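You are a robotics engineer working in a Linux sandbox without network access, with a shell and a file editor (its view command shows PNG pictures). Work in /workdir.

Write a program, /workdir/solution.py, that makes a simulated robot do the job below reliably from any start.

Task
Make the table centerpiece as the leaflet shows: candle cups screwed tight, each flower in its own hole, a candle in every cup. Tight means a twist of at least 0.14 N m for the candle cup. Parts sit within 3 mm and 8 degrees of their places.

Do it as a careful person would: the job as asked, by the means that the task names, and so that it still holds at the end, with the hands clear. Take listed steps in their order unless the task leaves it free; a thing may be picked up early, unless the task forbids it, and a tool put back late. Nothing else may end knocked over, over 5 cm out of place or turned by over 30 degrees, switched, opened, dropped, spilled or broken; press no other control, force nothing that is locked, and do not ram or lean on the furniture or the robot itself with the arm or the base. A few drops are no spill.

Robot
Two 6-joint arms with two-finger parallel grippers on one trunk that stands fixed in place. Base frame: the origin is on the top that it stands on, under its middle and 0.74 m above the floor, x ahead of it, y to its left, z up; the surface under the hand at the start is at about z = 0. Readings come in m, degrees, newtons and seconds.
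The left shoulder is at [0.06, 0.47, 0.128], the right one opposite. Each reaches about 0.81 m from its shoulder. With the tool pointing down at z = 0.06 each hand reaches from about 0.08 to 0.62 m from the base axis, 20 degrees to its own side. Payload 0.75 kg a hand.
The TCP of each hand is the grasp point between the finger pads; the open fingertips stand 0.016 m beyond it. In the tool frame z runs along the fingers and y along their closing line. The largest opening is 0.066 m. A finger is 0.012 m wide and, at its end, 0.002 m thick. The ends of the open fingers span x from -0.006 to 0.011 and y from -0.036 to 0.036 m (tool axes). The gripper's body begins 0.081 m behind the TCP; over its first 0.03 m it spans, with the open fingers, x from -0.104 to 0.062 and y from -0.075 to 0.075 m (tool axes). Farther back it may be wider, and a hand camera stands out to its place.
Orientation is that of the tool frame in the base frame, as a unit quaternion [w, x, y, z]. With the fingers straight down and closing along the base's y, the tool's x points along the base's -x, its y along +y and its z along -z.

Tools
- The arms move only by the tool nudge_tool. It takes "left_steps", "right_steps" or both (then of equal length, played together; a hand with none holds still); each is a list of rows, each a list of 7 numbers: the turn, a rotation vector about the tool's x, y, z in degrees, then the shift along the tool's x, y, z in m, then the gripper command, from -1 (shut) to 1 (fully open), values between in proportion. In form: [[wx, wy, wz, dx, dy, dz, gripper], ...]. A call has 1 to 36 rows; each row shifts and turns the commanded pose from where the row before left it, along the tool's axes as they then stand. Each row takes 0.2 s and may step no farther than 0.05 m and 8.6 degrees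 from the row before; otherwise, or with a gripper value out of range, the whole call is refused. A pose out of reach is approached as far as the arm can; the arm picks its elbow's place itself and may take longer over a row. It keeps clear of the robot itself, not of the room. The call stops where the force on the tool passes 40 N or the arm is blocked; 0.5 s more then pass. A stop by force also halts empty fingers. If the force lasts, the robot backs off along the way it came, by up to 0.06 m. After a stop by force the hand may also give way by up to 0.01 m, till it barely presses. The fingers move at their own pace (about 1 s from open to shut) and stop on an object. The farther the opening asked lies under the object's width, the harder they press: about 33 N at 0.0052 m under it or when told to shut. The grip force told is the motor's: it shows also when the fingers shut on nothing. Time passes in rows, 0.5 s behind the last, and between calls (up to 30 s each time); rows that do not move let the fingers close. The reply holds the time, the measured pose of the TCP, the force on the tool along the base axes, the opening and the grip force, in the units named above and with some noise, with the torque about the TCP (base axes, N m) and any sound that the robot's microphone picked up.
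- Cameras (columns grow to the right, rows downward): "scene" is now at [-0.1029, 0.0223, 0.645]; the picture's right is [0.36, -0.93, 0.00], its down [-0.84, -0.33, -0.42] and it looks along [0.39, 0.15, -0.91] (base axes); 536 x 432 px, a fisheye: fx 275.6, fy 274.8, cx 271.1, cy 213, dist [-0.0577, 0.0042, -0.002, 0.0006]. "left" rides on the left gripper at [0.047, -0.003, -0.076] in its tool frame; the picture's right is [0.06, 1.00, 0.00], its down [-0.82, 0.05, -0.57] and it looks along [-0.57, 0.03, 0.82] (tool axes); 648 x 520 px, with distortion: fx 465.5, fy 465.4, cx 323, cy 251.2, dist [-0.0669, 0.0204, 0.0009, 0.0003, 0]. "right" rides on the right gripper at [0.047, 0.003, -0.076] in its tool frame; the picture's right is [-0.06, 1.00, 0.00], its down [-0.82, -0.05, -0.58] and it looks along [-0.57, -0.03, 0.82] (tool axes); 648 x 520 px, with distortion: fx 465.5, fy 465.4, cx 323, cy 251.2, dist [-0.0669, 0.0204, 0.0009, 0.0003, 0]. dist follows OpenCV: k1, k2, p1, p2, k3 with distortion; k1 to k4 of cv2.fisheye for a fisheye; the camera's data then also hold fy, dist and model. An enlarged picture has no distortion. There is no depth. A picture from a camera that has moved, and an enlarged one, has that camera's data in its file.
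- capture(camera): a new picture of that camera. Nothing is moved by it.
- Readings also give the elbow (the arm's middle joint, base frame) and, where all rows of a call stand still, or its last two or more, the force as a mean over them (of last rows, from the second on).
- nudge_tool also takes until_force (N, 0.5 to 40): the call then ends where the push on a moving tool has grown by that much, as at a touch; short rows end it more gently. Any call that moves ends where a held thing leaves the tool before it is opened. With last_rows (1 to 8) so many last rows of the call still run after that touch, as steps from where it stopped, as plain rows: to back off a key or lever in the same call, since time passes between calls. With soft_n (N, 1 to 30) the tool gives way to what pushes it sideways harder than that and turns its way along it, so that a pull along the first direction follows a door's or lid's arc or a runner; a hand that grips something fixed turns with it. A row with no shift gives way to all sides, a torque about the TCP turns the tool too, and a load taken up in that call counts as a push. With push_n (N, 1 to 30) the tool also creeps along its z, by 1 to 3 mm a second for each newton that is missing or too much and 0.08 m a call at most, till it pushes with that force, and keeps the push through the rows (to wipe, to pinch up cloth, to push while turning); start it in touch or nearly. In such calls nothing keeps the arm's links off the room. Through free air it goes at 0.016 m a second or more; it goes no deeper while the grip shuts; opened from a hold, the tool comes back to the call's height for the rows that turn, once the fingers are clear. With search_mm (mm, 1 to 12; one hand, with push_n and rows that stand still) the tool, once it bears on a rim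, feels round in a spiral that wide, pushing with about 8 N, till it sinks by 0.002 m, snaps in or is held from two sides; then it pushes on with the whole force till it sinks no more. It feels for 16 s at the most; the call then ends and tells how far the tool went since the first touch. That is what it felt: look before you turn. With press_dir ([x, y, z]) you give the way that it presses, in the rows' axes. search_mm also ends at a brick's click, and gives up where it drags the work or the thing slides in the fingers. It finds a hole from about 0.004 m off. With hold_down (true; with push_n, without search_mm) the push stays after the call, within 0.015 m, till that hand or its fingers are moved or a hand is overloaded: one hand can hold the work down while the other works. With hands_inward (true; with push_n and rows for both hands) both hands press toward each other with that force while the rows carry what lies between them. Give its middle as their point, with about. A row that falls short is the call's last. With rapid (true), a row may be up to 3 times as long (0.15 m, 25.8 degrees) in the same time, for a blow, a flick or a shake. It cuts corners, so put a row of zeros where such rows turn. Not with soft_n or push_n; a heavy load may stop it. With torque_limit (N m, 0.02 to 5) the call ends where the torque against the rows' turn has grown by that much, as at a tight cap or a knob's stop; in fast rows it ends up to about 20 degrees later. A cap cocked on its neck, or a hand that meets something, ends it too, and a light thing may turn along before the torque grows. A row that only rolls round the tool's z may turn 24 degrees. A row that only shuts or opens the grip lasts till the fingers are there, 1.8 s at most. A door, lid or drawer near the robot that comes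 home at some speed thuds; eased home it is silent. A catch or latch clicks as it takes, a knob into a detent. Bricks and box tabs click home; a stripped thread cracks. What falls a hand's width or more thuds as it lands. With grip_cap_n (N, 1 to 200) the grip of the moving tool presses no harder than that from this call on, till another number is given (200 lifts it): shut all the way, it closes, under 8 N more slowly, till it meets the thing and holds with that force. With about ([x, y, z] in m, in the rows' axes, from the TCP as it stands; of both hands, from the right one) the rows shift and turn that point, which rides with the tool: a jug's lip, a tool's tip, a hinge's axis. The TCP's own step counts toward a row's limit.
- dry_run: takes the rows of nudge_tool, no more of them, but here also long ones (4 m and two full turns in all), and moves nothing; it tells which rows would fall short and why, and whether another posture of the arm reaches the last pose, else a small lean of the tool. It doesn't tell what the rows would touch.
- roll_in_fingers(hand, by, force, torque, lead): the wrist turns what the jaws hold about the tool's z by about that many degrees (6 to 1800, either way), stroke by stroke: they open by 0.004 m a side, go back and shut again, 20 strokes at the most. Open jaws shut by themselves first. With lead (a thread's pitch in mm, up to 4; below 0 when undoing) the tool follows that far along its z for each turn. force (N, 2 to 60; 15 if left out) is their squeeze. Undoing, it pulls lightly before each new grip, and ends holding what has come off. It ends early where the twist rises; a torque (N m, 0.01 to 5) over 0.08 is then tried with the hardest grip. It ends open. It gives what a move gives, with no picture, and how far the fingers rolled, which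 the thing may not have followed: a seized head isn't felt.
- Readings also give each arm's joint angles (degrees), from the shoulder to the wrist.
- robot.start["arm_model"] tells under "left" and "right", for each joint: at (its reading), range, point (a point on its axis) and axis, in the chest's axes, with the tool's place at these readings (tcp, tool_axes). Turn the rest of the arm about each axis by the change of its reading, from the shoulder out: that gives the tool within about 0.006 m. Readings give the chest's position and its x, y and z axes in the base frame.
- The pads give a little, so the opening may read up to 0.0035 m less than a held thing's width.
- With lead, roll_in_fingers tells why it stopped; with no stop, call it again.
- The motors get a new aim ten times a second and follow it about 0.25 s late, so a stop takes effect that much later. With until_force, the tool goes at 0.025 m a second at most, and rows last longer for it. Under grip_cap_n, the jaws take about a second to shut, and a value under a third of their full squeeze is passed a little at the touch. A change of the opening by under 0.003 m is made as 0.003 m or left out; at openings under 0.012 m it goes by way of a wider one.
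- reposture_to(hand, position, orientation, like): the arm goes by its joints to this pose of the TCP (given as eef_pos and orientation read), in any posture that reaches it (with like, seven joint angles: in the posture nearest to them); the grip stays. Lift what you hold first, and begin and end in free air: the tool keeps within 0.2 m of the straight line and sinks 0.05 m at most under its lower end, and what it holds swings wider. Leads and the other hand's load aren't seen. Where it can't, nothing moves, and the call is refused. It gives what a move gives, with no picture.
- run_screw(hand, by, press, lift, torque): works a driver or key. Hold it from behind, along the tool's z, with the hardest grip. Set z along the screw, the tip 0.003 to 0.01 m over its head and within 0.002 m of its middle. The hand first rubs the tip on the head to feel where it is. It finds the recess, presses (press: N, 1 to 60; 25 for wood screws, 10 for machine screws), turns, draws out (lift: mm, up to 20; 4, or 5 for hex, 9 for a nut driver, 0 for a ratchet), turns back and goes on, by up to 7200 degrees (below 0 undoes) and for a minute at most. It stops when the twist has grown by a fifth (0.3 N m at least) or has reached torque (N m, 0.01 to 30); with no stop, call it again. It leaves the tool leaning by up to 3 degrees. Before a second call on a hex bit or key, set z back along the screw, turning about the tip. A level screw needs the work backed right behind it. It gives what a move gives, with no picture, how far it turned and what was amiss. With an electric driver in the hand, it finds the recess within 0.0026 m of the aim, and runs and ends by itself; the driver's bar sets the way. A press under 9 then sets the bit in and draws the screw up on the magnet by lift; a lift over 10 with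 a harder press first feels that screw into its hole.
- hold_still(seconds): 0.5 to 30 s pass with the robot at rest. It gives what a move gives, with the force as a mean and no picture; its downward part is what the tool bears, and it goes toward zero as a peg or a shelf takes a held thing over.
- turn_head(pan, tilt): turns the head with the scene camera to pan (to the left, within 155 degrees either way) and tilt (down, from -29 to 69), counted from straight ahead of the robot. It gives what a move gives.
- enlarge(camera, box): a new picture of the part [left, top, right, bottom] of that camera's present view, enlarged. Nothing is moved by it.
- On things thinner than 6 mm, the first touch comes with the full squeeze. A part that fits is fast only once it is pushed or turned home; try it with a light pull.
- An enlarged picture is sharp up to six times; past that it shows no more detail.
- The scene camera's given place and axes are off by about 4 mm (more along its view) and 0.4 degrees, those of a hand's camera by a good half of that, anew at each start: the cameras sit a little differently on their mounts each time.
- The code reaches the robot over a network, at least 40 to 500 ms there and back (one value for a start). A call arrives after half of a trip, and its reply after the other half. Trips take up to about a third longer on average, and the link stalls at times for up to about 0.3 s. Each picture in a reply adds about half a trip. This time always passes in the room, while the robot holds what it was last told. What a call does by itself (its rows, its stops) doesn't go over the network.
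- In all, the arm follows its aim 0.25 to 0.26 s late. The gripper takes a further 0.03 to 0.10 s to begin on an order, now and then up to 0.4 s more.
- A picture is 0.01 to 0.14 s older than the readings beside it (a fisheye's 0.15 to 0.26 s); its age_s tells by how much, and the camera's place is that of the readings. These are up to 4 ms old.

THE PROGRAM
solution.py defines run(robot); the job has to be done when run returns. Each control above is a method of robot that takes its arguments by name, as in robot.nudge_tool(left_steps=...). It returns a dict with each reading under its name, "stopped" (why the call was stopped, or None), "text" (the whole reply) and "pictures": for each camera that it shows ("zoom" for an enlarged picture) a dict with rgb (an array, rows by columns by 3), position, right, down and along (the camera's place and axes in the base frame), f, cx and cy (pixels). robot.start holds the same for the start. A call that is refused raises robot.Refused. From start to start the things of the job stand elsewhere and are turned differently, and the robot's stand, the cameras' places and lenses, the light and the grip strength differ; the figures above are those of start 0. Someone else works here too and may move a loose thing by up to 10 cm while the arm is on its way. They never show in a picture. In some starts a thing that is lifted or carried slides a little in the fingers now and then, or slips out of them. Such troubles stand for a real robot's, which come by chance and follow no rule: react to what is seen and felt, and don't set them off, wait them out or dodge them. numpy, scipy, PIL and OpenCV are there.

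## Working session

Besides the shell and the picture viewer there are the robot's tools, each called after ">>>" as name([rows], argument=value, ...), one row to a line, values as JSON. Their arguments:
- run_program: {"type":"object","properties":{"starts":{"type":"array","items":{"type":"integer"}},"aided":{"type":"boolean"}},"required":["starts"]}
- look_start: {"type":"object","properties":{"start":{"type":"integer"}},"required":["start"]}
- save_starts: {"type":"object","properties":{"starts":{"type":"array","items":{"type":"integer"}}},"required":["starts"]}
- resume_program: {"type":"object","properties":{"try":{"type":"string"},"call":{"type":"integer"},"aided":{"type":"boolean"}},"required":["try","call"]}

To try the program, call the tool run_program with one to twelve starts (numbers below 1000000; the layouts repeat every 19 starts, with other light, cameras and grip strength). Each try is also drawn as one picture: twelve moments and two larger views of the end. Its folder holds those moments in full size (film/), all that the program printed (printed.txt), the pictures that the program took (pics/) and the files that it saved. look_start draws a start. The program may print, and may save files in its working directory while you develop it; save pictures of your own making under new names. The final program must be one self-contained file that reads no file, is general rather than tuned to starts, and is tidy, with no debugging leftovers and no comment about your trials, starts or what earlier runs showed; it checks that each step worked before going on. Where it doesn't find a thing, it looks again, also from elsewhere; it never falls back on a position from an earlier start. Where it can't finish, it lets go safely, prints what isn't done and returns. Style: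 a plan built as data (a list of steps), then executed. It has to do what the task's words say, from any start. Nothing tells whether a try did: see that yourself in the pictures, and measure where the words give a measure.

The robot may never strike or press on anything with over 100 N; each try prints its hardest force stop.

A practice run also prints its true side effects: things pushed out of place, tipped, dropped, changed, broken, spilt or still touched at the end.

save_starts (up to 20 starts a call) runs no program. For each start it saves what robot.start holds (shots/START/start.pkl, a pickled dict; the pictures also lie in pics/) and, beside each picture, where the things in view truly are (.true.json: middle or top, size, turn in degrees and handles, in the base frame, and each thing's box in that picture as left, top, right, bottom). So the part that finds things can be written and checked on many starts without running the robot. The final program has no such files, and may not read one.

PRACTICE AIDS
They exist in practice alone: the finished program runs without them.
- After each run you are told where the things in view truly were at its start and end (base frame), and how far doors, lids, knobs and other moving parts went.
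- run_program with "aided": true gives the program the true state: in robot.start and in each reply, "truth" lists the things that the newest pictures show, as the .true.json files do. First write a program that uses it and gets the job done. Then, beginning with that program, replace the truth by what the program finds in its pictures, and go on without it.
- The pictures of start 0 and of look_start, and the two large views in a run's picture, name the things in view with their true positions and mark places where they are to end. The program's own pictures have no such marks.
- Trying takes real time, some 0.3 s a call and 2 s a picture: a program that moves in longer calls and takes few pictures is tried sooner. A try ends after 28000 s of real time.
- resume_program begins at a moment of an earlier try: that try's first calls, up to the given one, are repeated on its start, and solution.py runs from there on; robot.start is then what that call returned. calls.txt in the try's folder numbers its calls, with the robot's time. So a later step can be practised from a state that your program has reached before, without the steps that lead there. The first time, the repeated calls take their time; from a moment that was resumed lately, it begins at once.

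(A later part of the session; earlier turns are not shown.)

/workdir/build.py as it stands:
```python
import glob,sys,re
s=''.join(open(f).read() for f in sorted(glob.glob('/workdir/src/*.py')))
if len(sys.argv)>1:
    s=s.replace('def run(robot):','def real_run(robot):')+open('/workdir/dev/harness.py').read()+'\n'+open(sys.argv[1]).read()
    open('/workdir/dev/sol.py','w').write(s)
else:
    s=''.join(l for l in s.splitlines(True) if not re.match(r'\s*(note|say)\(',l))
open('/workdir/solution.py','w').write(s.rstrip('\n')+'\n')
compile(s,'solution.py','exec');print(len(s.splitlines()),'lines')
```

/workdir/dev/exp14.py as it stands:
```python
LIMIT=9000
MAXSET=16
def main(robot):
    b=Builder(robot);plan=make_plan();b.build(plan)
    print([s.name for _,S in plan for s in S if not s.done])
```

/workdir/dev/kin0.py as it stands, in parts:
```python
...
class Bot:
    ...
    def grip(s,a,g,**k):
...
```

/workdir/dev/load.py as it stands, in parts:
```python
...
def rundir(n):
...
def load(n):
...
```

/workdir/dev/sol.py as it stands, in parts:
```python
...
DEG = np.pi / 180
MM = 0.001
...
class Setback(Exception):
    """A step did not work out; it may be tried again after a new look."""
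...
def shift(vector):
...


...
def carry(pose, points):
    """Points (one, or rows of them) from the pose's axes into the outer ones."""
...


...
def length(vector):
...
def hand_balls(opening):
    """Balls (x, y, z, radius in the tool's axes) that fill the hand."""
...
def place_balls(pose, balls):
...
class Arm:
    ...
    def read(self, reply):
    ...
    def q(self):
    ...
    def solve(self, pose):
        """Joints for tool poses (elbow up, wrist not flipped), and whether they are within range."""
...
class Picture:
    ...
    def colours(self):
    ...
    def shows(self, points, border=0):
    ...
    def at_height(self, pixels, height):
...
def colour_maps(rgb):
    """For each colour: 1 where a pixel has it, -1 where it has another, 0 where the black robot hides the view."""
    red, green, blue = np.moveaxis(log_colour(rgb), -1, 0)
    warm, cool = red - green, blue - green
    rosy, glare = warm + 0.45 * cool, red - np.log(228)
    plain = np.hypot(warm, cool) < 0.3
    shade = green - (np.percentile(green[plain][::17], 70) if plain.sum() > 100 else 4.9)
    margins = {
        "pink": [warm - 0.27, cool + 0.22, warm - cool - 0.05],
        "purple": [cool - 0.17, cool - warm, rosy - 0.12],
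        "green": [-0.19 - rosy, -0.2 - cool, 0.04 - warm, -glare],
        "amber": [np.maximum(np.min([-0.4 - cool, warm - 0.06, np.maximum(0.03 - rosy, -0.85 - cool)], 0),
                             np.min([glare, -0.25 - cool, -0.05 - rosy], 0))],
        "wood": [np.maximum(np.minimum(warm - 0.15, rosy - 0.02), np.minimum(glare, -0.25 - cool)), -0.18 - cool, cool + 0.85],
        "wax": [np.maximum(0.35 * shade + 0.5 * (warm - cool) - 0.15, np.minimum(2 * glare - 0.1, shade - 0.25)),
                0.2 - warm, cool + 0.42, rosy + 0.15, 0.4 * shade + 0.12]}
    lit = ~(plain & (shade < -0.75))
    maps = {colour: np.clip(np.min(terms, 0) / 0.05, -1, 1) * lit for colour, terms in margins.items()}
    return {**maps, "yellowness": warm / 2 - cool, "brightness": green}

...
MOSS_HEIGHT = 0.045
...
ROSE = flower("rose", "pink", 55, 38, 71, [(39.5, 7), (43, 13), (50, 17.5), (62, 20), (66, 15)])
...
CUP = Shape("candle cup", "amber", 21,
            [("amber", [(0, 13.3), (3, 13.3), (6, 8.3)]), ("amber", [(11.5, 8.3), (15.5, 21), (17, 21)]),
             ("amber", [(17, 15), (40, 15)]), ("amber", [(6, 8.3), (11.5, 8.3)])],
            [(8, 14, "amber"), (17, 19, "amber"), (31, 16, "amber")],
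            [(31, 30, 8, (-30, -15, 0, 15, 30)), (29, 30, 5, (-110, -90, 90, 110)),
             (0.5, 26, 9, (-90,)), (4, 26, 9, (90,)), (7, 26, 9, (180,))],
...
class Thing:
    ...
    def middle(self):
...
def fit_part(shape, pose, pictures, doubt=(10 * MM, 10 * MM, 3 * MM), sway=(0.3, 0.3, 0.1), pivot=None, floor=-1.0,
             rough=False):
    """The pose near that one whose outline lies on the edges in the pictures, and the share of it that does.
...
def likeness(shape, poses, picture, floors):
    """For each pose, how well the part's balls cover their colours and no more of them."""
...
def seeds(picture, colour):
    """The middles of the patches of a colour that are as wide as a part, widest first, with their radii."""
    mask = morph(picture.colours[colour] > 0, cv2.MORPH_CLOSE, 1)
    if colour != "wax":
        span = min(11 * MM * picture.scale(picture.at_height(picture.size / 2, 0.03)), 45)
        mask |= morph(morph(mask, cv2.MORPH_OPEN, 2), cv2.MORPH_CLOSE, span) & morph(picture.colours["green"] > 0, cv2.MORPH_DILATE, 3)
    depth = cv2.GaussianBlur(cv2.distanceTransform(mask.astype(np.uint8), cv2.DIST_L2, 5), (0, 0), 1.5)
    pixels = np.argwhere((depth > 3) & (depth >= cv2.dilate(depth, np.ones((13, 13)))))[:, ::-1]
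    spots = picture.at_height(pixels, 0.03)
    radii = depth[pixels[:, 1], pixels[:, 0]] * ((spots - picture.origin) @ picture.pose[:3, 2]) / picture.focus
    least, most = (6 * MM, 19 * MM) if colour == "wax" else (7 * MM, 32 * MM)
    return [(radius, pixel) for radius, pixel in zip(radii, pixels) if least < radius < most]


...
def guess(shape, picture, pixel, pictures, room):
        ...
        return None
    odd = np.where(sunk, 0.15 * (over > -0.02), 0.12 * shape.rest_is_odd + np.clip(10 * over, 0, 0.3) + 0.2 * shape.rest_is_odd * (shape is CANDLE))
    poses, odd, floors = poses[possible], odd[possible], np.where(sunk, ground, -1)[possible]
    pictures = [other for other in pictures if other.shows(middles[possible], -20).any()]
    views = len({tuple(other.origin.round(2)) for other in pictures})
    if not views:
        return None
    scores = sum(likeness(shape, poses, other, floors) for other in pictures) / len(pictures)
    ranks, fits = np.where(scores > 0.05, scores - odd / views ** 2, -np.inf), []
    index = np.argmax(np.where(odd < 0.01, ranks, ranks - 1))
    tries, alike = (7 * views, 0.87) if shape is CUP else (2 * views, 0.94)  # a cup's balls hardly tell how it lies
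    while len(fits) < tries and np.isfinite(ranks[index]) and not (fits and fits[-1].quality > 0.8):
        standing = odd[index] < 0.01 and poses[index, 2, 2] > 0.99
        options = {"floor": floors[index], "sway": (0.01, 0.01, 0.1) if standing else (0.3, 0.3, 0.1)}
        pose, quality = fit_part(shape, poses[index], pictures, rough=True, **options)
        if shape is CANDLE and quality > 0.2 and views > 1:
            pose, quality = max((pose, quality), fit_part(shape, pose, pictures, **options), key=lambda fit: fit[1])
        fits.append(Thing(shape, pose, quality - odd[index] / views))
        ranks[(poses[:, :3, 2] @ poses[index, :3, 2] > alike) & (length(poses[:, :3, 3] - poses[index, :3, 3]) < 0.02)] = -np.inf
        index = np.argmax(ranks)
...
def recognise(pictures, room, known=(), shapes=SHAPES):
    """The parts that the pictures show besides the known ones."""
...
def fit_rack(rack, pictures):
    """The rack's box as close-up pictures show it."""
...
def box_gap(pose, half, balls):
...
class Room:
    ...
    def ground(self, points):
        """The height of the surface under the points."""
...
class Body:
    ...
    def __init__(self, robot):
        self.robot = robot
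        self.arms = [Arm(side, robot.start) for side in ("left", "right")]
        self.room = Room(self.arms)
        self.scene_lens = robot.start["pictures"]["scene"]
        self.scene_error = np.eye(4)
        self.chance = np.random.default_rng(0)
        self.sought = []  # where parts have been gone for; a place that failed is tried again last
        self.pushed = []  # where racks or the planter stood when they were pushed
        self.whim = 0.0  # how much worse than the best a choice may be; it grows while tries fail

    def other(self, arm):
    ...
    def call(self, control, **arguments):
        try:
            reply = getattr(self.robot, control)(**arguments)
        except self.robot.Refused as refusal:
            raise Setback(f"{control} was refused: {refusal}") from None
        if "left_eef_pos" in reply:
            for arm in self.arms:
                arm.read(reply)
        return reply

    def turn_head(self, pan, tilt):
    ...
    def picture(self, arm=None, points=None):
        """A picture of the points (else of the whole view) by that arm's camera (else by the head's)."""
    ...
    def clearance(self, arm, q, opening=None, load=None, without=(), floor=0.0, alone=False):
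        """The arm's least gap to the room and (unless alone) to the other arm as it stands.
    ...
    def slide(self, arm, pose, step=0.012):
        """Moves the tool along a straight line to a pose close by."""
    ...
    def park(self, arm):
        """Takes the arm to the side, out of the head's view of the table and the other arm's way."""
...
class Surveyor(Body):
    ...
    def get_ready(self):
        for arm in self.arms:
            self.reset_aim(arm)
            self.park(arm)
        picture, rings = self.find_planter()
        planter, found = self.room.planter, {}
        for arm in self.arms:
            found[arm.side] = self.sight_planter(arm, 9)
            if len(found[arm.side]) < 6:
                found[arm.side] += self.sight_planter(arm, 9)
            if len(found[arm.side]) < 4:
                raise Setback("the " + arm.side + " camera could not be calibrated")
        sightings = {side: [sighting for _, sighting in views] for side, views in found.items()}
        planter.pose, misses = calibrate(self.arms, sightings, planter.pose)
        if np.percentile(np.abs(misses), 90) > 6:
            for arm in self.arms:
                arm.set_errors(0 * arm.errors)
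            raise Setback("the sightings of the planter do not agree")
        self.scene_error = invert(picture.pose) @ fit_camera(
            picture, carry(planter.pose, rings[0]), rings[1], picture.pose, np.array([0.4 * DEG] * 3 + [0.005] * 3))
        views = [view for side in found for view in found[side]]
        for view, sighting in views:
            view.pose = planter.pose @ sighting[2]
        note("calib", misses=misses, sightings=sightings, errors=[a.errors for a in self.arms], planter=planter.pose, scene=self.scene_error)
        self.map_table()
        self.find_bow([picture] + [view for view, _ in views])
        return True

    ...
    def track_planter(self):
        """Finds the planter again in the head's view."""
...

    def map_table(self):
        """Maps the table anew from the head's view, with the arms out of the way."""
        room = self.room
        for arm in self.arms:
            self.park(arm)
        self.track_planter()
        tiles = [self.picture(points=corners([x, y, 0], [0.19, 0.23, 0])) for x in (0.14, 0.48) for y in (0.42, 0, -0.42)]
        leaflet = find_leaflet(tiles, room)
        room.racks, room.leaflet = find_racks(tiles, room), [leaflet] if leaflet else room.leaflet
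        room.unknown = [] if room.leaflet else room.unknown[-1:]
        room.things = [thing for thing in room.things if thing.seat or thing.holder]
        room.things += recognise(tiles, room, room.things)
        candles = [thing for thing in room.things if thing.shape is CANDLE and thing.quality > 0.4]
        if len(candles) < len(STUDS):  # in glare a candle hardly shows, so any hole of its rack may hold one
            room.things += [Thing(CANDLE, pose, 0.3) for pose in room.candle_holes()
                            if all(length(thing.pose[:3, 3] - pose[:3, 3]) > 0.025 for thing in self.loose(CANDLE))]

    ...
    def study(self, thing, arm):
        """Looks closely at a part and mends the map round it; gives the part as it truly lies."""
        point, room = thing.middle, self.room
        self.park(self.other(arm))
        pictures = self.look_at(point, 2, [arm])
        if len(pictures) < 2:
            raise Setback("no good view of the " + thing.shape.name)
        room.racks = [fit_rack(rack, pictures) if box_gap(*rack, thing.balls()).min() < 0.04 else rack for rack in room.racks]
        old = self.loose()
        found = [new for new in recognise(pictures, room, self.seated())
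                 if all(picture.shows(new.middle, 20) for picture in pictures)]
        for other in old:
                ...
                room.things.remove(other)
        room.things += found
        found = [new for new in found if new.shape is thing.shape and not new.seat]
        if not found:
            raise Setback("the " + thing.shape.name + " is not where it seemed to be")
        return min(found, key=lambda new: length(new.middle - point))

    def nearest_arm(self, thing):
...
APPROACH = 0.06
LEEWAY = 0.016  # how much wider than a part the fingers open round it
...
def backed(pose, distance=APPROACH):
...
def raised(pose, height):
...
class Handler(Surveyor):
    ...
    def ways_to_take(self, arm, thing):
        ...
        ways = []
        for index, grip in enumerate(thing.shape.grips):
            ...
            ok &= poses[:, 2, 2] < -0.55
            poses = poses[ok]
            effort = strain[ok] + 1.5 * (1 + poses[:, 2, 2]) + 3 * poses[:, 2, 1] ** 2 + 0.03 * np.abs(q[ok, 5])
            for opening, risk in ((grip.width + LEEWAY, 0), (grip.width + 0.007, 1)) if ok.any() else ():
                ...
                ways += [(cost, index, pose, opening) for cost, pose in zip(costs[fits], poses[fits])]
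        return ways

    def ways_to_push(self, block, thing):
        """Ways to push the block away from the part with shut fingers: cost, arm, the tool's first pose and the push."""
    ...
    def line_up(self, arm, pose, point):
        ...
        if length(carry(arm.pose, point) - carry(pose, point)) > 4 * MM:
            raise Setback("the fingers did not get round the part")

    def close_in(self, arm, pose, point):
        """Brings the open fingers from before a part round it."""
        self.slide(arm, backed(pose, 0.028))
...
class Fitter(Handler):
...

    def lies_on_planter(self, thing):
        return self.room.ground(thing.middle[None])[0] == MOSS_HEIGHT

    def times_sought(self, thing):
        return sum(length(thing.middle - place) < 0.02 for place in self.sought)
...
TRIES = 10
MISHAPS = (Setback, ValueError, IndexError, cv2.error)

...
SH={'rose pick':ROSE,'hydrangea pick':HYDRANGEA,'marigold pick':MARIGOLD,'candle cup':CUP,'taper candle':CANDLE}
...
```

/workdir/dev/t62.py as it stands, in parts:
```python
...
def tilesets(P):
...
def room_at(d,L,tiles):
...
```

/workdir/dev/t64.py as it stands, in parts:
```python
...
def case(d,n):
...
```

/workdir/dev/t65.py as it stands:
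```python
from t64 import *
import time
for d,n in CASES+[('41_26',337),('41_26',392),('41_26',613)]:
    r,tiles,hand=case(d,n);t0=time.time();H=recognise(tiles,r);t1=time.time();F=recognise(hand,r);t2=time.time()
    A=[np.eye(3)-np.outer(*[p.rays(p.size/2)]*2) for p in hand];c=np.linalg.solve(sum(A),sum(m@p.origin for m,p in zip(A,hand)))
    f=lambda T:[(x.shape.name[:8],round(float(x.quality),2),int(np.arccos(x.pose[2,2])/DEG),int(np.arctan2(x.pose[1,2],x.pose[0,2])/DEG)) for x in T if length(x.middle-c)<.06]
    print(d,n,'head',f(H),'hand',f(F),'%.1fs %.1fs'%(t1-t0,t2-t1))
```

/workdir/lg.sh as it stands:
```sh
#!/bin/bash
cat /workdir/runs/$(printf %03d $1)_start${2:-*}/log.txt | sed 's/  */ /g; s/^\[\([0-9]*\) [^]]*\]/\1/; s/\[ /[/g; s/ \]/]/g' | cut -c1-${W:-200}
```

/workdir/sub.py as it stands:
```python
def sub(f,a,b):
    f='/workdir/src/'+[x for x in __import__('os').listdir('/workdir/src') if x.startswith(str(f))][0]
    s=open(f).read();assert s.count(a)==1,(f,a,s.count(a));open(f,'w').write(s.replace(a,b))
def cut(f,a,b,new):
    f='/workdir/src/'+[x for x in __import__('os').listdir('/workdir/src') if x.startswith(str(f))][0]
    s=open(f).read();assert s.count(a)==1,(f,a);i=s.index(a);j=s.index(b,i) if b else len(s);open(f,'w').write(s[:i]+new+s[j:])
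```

View /workdir/v/b.png

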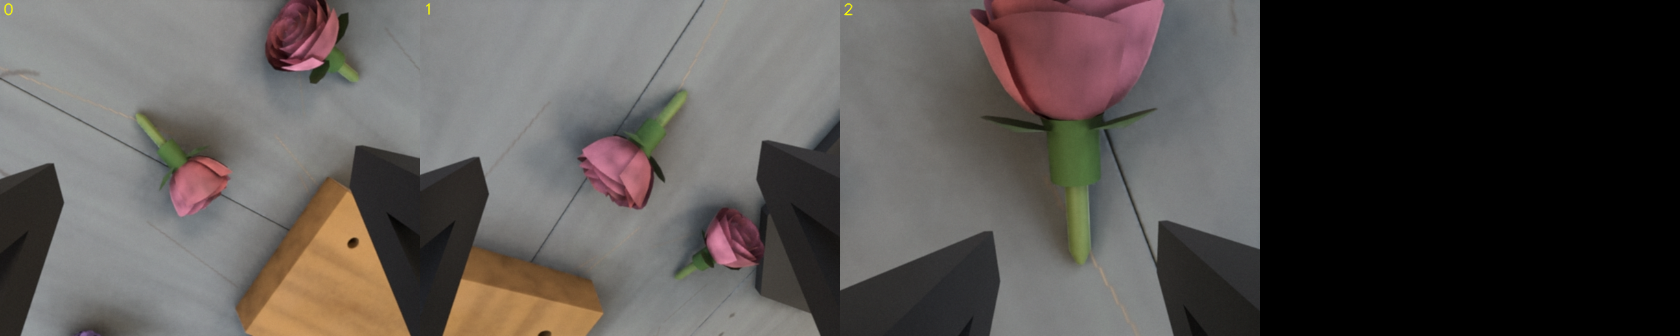

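```bash
cd /workdir && cat > /tmp/e3.py <<'E'
from sub import *
sub(50,"""    tries, alike = (7 * views, 0.87) if shape is CUP else (2 * views, 0.94)  # a cup's balls hardly tell how it lies
""","""    tries, alike = (7 * views, 0.87) if shape is CUP or views > 1 else (2, 0.94)
""")
cut(80,"""            poses = poses[ok]
            effort""","        return ways\n\n    def ways_to_push","""            effort = (strain + 1.5 * (1 + poses[:, 2, 2]) + 3 * poses[:, 2, 1] ** 2 + 0.03 * np.abs(q[:, 5]))[ok]
            for opening, risk in ((grip.width + LEEWAY, 0), (grip.width + 0.007, 1)) if ok.any() else ():
                balls = place_balls(poses[ok], hand_balls(opening))
                short = np.maximum(MM - (balls[..., 2] - balls[..., 3]).min(1), 0)  # by so much the fingertips stay off the table
                ends = raised(poses[ok], short[:, None])
                gap = np.min([self.clearance(arm, arm.solve(backed(ends, back))[0], opening, without=[thing], floor=-0.003, alone=True)
                              for back in (0, 0.02, APPROACH)], 0)
                fits = (gap > -0.004) & (short < 0.004)
                costs = effort + risk + 2 * np.clip(1 - gap / 0.007, 0, None) ** 2 + 200 * short
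                ways += [(cost, index, pose, opening) for cost, pose in zip(costs[fits], ends[fits])]
""")
sub(80,'''            raise Setback("the fingers did not get round the part")
''','''            raise Setback("the fingers did not get round the part")
        if length(arm.force) > 16:
            self.slide(arm, backed(arm.pose, 1.5 * MM))
''')
# glare does not seed parts
sub(30,'''    margins = {
''','''    brass = np.min([-0.4 - cool, warm - 0.06, np.maximum(0.03 - rosy, -0.85 - cool)], 0)
    margins = {
''')
sub(30,'''        "amber": [np.maximum(np.min([-0.4 - cool, warm - 0.06, np.maximum(0.03 - rosy, -0.85 - cool)], 0),
                             np.min([glare, -0.25 - cool, -0.05 - rosy], 0))],
''','''        "amber": [np.maximum(brass, np.min([glare, -0.25 - cool, -0.05 - rosy], 0))],
        "deep amber": [brass, -glare],
''')
sub(50,'''    pixels = np.argwhere((depth > 3) & (depth >= cv2.dilate(depth, np.ones((13, 13)))))[:, ::-1]
''','''    if colour == "amber":  # moss and wood take that colour in glare
        depth *= cv2.blur(np.float32(picture.colours["deep amber"] > 0), (int(2 * span), int(2 * span))) > 0.15
    pixels = np.argwhere((depth > 3) & (depth >= cv2.dilate(depth, np.ones((13, 13)))))[:, ::-1]
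''')
# ghosts
sub(60,'''        self.pushed = []''','''        self.refuted = []  # parts that the head's camera seemed to show and a close look did not
        self.pushed = []''')
cut(70,'    def map_table(self):','        for arm in self.arms:\n            self.park(arm)\n        self.track_planter()\n        tiles','''    def is_credible(self, thing, wanted):
        """A doubtful part counts unless a close look has refuted it, or it lies on the planter without being the kind in work."""
        refuted = any(other.shape is thing.shape and length(other.middle - thing.middle) < 0.025 for other in self.refuted)
        return thing.quality > 0.72 or not refuted and (thing.shape is wanted or not self.lies_on_planter(thing))

    def lies_on_planter(self, thing):
        return self.room.ground(thing.middle[None])[0] == MOSS_HEIGHT

    def map_table(self, wanted=None):
        """Maps the table anew from the head's view, with the arms out of the way."""
        room = self.room
''')
sub(70,"room.things += recognise(tiles, room, room.things)\n","room.things += [thing for thing in recognise(tiles, room, room.things) if self.is_credible(thing, wanted)]\n")
sub(70,'''        room.things += found
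        found = [new for new in found if new.shape is thing.shape and not new.seat]
        if not found:
''','''        room.things += found
        if not any(new.shape.colour == thing.shape.colour and length(new.middle - point) < 0.05 for new in found):
            self.refuted.append(thing)
        found = [new for new in found if new.shape is thing.shape and self.is_credible(new, thing.shape)]
        if not found:
''')
sub(85,'''    def lies_on_planter(self, thing):
        return self.room.ground(thing.middle[None])[0] == MOSS_HEIGHT

''','')
sub(85,"        self.map_table()\n","        self.map_table(shape)\n")
sub(90,"MISHAPS = (Setback, ValueError, IndexError, cv2.error)","MISHAPS = (Setback, ValueError, LookupError, ArithmeticError, cv2.error)")
E
python3 /tmp/e3.py && python3 build.py dev/exp14.py && cd dev && python3 t65.py | tail -3; python3 t62.py 41_29 66 amber wax; cat t51.py
```

```text
2244 lines
41_26 337 head [('candle c', 0.76, 106, -39)] hand [('candle c', 0.65, 103, -40)] 4.4s 2.9s
41_26 392 head [('candle c', 0.86, 0, -173)] hand [('candle c', 0.86, 177, 86)] 4.8s 1.0s
41_26 613 head [('rose', 0.8, 73, 127)] hand [] 4.2s 0.7s
[('candle c', [0.12, -0.33, 0.02], 0.9), ('candle c', [0.42, -0.15, 0.02], 0.87), ('marigold', [0.51, 0.24, 0.05], 0.66), ('marigold', [0.18, -0.1, 0.03], 0.67), ('candle c', [0.49, -0.31, 0.02], 0.57), ('marigold', [0.25, 0.22, 0.02], 0.55)]
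from load import *
import re
out={}
for s in (2,4,5,7,13,14):
    d='33_%d'%s;L,P=load(d)
    for m in re.finditer(r'^\[(\d+) [^]]*\] pick (\w+(?: cup)?) \[',open(rundir(d)+'/log.txt').read(),re.M):
        n=int(m[1]);ks=[k for k in P if k<=n][-2:];pics=[P[k] for k in ks];S=[x for x in SHAPES if x.name==m[2]][0]
        if S is not CANDLE and len(sys.argv)<2:continue
        e=([e for e in tags(L,'fit') if e['n']>n]+tags(L,'fit')[:1])[0]
        if e['shape']!=S.name or not n<e['n']<n+7:continue
        fl=.03 if S is CANDLE and e['pose'][2,2]>.9 else -1
        pose,q=fit_part(S,e['pose'],pics,floor=fl)
        out.setdefault(S.name,[]).append((q,length(carry(pose,S.middle)-carry(e['pose'],S.middle))*1e3))
        if S is CANDLE:print(d,n,'q %.2f'%q,truth_error(pics[-1],S,pose))
for k,v in out.items():print(k,np.percentile(v,[5,50,95],0).round(2).T.tolist())
```

```bash
cd /workdir/dev && python3 - <<'E'
from t64 import *
r,tiles,hand=case('41_26',613);S=ROSE
for p in hand:
    a,px=seeds(p,'pink')[0]
    poses=shift(p.at_height(px,S.rest_heights[:,None]))@S.rests
    sc=sum(likeness(S,poses,o,-1) for o in hand)/2
    i=np.flatnonzero((poses[:,2,2]<-.99)&(S.rest_levels==0))[0];print(carry(poses[i],S.middle),sc[i],(sc>sc[i]).sum(),sc.max())
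    pose,q=fit_part(S,poses[i],hand);print(q,carry(pose,S.middle),pose[2,2])
    for j in np.argsort(-sc)[:4]:print('  ',sc[j].round(2),S.rest_levels[j],np.arccos(poses[j,2,2])/DEG)
E
```

```text
[ 0.3269 -0.4869  0.011 ] 0.04240289226862686 19 0.12367215746521143
0.7950323585161564 [ 0.3337 -0.4854  0.0102] -0.9999726908031488
   0.12 0.008 45.0
   0.09 0.008 45.0
   0.09 0.02 58.00000000000001
   0.07 0.02 45.0
[ 0.3388 -0.4902  0.011 ] 0.003480636381298835 27 0.10175661608055019
0.7893356742656977 [ 0.3337 -0.4854  0.0102] -0.9999744792294448
   0.1 0.008 29.99999999999999
   0.06 0.008 29.99999999999999
   0.06 0.02 45.0
   0.06 0.008 29.99999999999999
```

```bash
cd /workdir && cp dev/sol.py /tmp/sol_a.py && python3 - <<'E'
from sub import *
sub(50,"np.where(scores > 0.05, scores - odd","np.where(scores > (0.05 if views == 1 else -0.05), scores - odd")
E
python3 build.py dev/exp14.py && cd dev && cat > t66.py <<'E'
# regression: all studies of recorded runs, new recognise vs the pose used in that run
from t62 import *
import re,time
from multiprocessing import Pool
def job(d):
    L,P=load(d);out=[];TS=tilesets(P)
    for m in re.finditer(r'^\[(\d+) [^]]*\] pick (\w+(?: cup)?) \[([^]]*)\] tilt (\d+) q ([\d.]+)',open(rundir(d)+'/log.txt').read(),re.M):
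        n=int(m[1]);c=np.array(m[3].split(),float);k=max(k for k in TS if k<=n)
        tiles=[P[k+i] for i in range(6)];b,r=room_at(d,L,tiles);hand=[P[j] for j in sorted(P) if k+5<j<=n][-2:]
        r.racks=[fit_rack(x,hand) if box_gap(*x,np.append(c,.03)[None]).min()<.04 else x for x in r.racks]
        t0=time.time();F=[x for x in recognise(hand,r) if all(p.shows(x.middle,20) for p in hand)];dt=time.time()-t0
        t=min(F,key=lambda x:length(x.middle-c),default=None)
        T=[x for p in hand+tiles for x in p.truth if x['name'] in SH]
        ghosts=[(x.shape.name,round(float(x.quality),2),x.middle.round(2).tolist()) for x in F if x.shape is not CUP and not any(SH[y['name']] is x.shape and length(np.array(y['centre'])-x.middle)<.05 for y in T)]
        ghosts+=[(x.shape.name,round(float(x.quality),2),x.middle.round(2).tolist()) for x in F if x.shape is CUP and x.quality<.6]
        out.append((d,n,m[2],float(m[5]),int(m[4]),t and (t.shape.name,round(float(t.quality),2),int(np.arccos(t.pose[2,2])/DEG),round(length(t.middle-c)*1e3,1)),dt,ghosts))
    return out
if __name__=='__main__':
    R=sum(Pool(2).map(job,sys.argv[1:]),[])
    for x in R:
        if not x[5] or x[5][0]!=x[2] or x[5][3]>2 or abs(x[5][2]-x[4])>6 or x[5][1]<x[3]-.1 or x[7]:print(*x[:6],x[7])
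    print(len(R),np.percentile([x[6] for x in R],[50,90,100]))
E
python3 t65.py | tail -1; time python3 t66.py 41_26 41_101 41_37 41_144 41_119 37_23
```

```text
2244 lines
41_26 613 head [('rose', 0.8, 73, 127)] hand [('rose', 0.73, 179, -163)] 4.0s 0.8s
41_26 337 candle cup 0.36 101 ('candle cup', 0.65, 103, np.float64(5.2)) []
41_101 507 rose 0.9 71 ('rose', 0.9, 71, np.float64(0.5)) [('candle', 0.47, [0.57, 0.28, 0.01])]
37_23 1282 candle 0.32 0 ('candle', 0.54, 0, np.float64(21.0)) []
93 [0.9173 1.9262 6.9474]
real	2m47.064s
user	4m22.938s
sys	0m3.557s
```

```bash
cd /workdir; grep -n "scores > " src/50_seeing.py; grep -n "is_credible\|refuted" src/*.py | cut -c1-140; W=150 ./lg.sh 41 144 | awk '$1>=1060 && $1<=1175' | sed 's/TRUTH/T/' | cut -c1-150
```

```text
159:    ranks, fits = np.where(scores > (0.05 if views == 1 else -0.05), scores - odd / views ** 2, -np.inf), []
src/60_motion.py:100:        self.refuted = []  # parts that the head's camera seemed to show and a close look did not
src/70_survey.py:111:    def is_credible(self, thing, wanted):
src/70_survey.py:112:        """A doubtful part counts unless a close look has refuted it, or it lies on the planter without being the kind 
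src/70_survey.py:113:        refuted = any(other.shape is thing.shape and length(other.middle - thing.middle) < 0.025 for other in self.refu
src/70_survey.py:114:        return thing.quality > 0.72 or not refuted and (thing.shape is wanted or not self.lies_on_planter(thing))
src/70_survey.py:130:        room.things += [thing for thing in recognise(tiles, room, room.things) if self.is_credible(thing, wanted)]
src/70_survey.py:181:            self.refuted.append(thing)
src/70_survey.py:182:        found = [new for new in found if new.shape is thing.shape and self.is_credible(new, thing.shape)]
1064 shut left marigold 0.025 90 w 0.0125 off [0.526 -0.092 0.883]
1065 STOPPED row 9 (left hand): the held thing left the tool
1065 SETBACK stopped in row 9 (left hand): the held thing left the tool; the commanded pose is now the measured one
1066 LOST marigold
1081 pick marigold [0.295 0.47 0.047] tilt 29 q 0.82 left 0.054 20 cost 0.37 open 0.052000000000000005 T d[1.5 0.4 -0.] tilt 30/29.3
1084 hover 0.89 0.82 [0.672 0.302 0.875]
1090 shut left marigold 0.054 20 w 0.0358 off [-0.813 -0.678 0.218]
1092 measure left 1 q 0.78 True moved [-0.3 -0.5 -0.1] ang 20 w 0.0358 T d[1.5 0.3 -0.3] tilt 30/29.2
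1094 planter moved 0.7
1095 pattern 0.34 [0 0]
1101 enter [0. 0.] [0.1 -0.2 27.1] [0.7 -0.5 24.6] [-0.2 0.1 21.9] [0.2 -0.1 18.6] [0.4 -0.4 16.3] [-0.6 -0.3 1.7]
1102 pattern 0.34 [-1 2]
1103 down [0. 1.3 0.1] [-2.67 1.22 14.45] 0.0358
1112 sits hole 7 2 q 0.94 [0.1 0.2 -2.5] T d[2.5 -0.7 -2.5] tilt 0/0.6
1112 ===== put in marigold hole 3
1130 pick marigold [0.559 0.409 0.012] tilt 179 q 0.74 left 0.025 140 cost 3.41 open 0.029 T d[1.8 0.4 0.2] tilt 180/179.0
1133 hover 0.78 0.74 [-0.277 0.26 0.695]
1141 shut left marigold 0.025 140 w 0.0128 off [0.116 0.323 0.262]
1143 measure left 1 q 0.26 True moved [-0.1 -0. -0.1] ang 138 w 0.0128 T d[1.7 -0.4 0.1] tilt 178/179.2
1143 SETBACK the marigold is not seen well in the fingers
1149 measure left 2 q 0.37 True moved [3.6 -2. 2.7] ang 133 w 0.0128 T d[3.7 -2.1 -0.9] tilt 136/134.5
1152 shut right marigold 0.054 110 w 0.0352 off [-0.073 0.332 -0.531]
1154 REFUSED reposture_to it found no way there; nothing moved
1157 measure right 2 q 0.7 True moved [-0.8 -2.8 3.5] ang 106 w 0.0352 T d[2.3 -0.2 -0.9] tilt 135/135.7
1162 measure right 2 q 0.85 True moved [-0.3 0.4 -3.1] ang 110 w 0.0352 T d[2.9 -1.7 -0.5] tilt 45/46.9
1167 REFUSED reposture_to it found no way there; nothing moved
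1169 shut left marigold 0.054 0 w 0.0352 off [0.36 -0.231 -0.204]
1171 REFUSED reposture_to it found no way there; nothing moved
1174 measure left 2 q 0.8 True moved [1. 0.1 -1.] ang 0 w 0.0352 T d[2.2 -1. -0.4] tilt 45/46.8
```

```bash
cd /workdir; ls; wc -l src/*.py solution.py; cat dev/exp14.py; cat dev/harness.py; cat build.py; cat lg.sh
```

```text
build.py
cpcal.sh
dev
lg.sh
mont.py
pics
runs
shots
solution.py
src
start0
sub.py
v
    97 src/10_geometry.py
   177 src/20_arm.py
   123 src/30_picture.py
   147 src/40_planter.py
    91 src/45_things.py
   320 src/50_seeing.py
   302 src/60_motion.py
   211 src/70_survey.py
   318 src/80_handling.py
   265 src/85_fitting.py
   102 src/90_plan.py
  2244 solution.py
  4397 total
LIMIT=9000
MAXSET=16
def main(robot):
    b=Builder(robot);plan=make_plan();b.build(plan)
    print([s.name for _,S in plan for s in S if not s.done])

# ---- dev harness
import os, pickle, signal, sys, time, traceback
_LOG = []
_T0 = time.time()
_ST = {"n": 0, "t": 0.0, "body": None}
def note(tag, **data):
    _LOG.append(dict(tag=tag, n=_ST["n"], t=_ST["t"], **data))
def say(*a):
    np.set_printoptions(suppress=True, precision=3, linewidth=200)
    if str(a[0])=="SETBACK":
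        _ST["set"]=_ST.get("set",0)+1
        if _ST["set"]>MAXSET:raise SystemExit
    with open("log.txt", "a") as f:
        print(f"[{_ST['n']} {_ST['t']:.0f}s {time.time()-_T0:.0f}r]", *a, file=f)
def _save():
    pickle.dump(_LOG, open("log.pkl", "wb"))
def _dog(*a):
    print("WATCHDOG", flush=True); say("WATCHDOG", "".join(traceback.format_stack()[-6:])); _save(); os._exit(3)
class _Spy:
    def __init__(self, robot):
        self._r, self.start, self.Refused = robot, robot.start, robot.Refused
    def __getattr__(self, name):
        def f(**k):
            try:
                r = getattr(self._r, name)(**k)
            except self.Refused as e:
                say("REFUSED", name, e); raise
            _ST["n"] += 1; _ST["t"] = r.get("time", _ST["t"]); _ST["last"] = r
            note("call", name=name, k=k, r={a: b for a, b in r.items() if a != "pictures"})
            if r.get("stopped"): say("STOPPED", r["stopped"].replace("; the commanded pose is now the measured one","").replace("stopped in ",""))
            s = [l for l in r["text"].split("\n") if "sound" in l or "heard" in l or "microphone" in l]
            if s: say("SOUND", s)
            return r
        return f
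_picture = Body.picture
def _spy_picture(self, arm=None, points=None):
    p = _picture(self, arm, points); p.n = _ST["n"]; p.truth = _ST["last"].get("truth"); self.last_picture = p
    note("pic", cam=arm.side if arm else "scene", pose=p.pose, f=p.focus, c=p.centre, truth=p.truth,
         arms=[(a.q, a.opening) for a in self.arms])
    return p
Body.picture = _spy_picture
_follow = Body.follow
def _spy_follow(self, arm, path, far=False, **o):
    q0 = arm.q; _follow(self, arm, path, far, **o)
    note("follow", side=arm.side, q0=q0, goal=path[-1], q=arm.q, lag=arm.lag(), local=not far, rows=len(path), known=arm.aim_known)
Body.follow = _spy_follow
def _key(robot):return tuple(robot.start["left_eef_pos"])+(round(robot.start["pictures"]["scene"]["f"],2),)
def quick_ready(b):
    f='/workdir/dev/cal/%s.pkl'%'_'.join(map(str,_key(b.robot)))
    if not os.path.exists(f):
        Surveyor.get_ready(b);views=[]
        pickle.dump(dict(arms=[(a.errors,a.lag_sums) for a in b.arms],planter=b.room.planter.__dict__,scene=b.scene_error,views=[(v.rgb,v.focus,v.centre,v.pose) for v in views]),open('cal_'+os.path.basename(f),'wb'));return
    c=pickle.load(open(f,'rb'))
    for a,(e,a.lag_sums) in zip(b.arms,c['arms']):a.set_errors(e)
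    b.room.planter=Planter.__new__(Planter);b.room.planter.__dict__.update(c['planter']);b.scene_error=c['scene']
    for a in b.arms:b.reset_aim(a);b.park(a)
    b.turn_head(0,60)
    b.map_table();b.find_bow([b.picture(points=carry(b.room.planter.pose,corners(0,[.19,.1,.03])))]+[Picture(dict(rgb=r,f=f,cx=c_[0],cy=c_[1]),p) for r,f,c_,p in c['views']])
SH={'rose pick':ROSE,'hydrangea pick':HYDRANGEA,'marigold pick':MARIGOLD,'candle cup':CUP,'taper candle':CANDLE}
def true_pose(t):
    h,l=(t['yaw']-90)*DEG,t['tilt']*DEG;ax=np.array([np.cos(h)*np.sin(l),np.sin(h)*np.sin(l),np.cos(l)])
    return along(np.array(t['centre'])-ax*t['size'][2]/2,ax)
def truth_near(p,P,name=''):
    T=[t for t in p.truth if name in t['name']]
    return min(T,key=lambda t:length(np.array(t['centre'])-P)) if T else None
def truth_error(p,shape,pose):
    T=[t for t in p.truth or [] if SH.get(t['name']) is shape]
    if not T:return ''
    t=min(T,key=lambda t:length(np.array(t['centre'])-pose[:3,3]))
    return 'TRUTH d%s tilt %d/%.1f'%(((carry(pose,UP*t['size'][2]/2)-t['centre'])*1e3).round(1),t['tilt'],np.arccos(pose[2,2])/DEG)
def _peek(self,arm,seat):
    c=self.seat_pose(seat)[:3,3];p=self.picture(arm,corners(c+UP*.02,[.03,.03,.03]))
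    if not p.truth:return ''
    t=truth_near(p,c,'cup');u=truth_near(p,c,'planter')
    return (t and (t['yaw'],t['tilt'],t['foot_top_z'][0]),u and (u['centre'][:2],u['yaw']))
Body.peek=_peek
def run(robot):
    signal.signal(signal.SIGALRM, _dog); signal.alarm(LIMIT)
    pickle.dump(dict(robot.start),open("start.pkl","wb"))
    try:
        main(_Spy(robot))
    except (Exception,SystemExit):
        say(traceback.format_exc()); print(traceback.format_exc()[-100:])
    say("end"); _save()
import glob,sys,re
s=''.join(open(f).read() for f in sorted(glob.glob('/workdir/src/*.py')))
if len(sys.argv)>1:
    s=s.replace('def run(robot):','def real_run(robot):')+open('/workdir/dev/harness.py').read()+'\n'+open(sys.argv[1]).read()
    open('/workdir/dev/sol.py','w').write(s)
else:
    s=''.join(l for l in s.splitlines(True) if not re.match(r'\s*(note|say)\(',l))
open('/workdir/solution.py','w').write(s.rstrip('\n')+'\n')
compile(s,'solution.py','exec');print(len(s.splitlines()),'lines')
#!/bin/bash
cat /workdir/runs/$(printf %03d $1)_start${2:-*}/log.txt | sed 's/  */ /g; s/^\[\([0-9]*\) [^]]*\]/\1/; s/\[ /[/g; s/ \]/]/g' | cut -c1-${W:-200}
```

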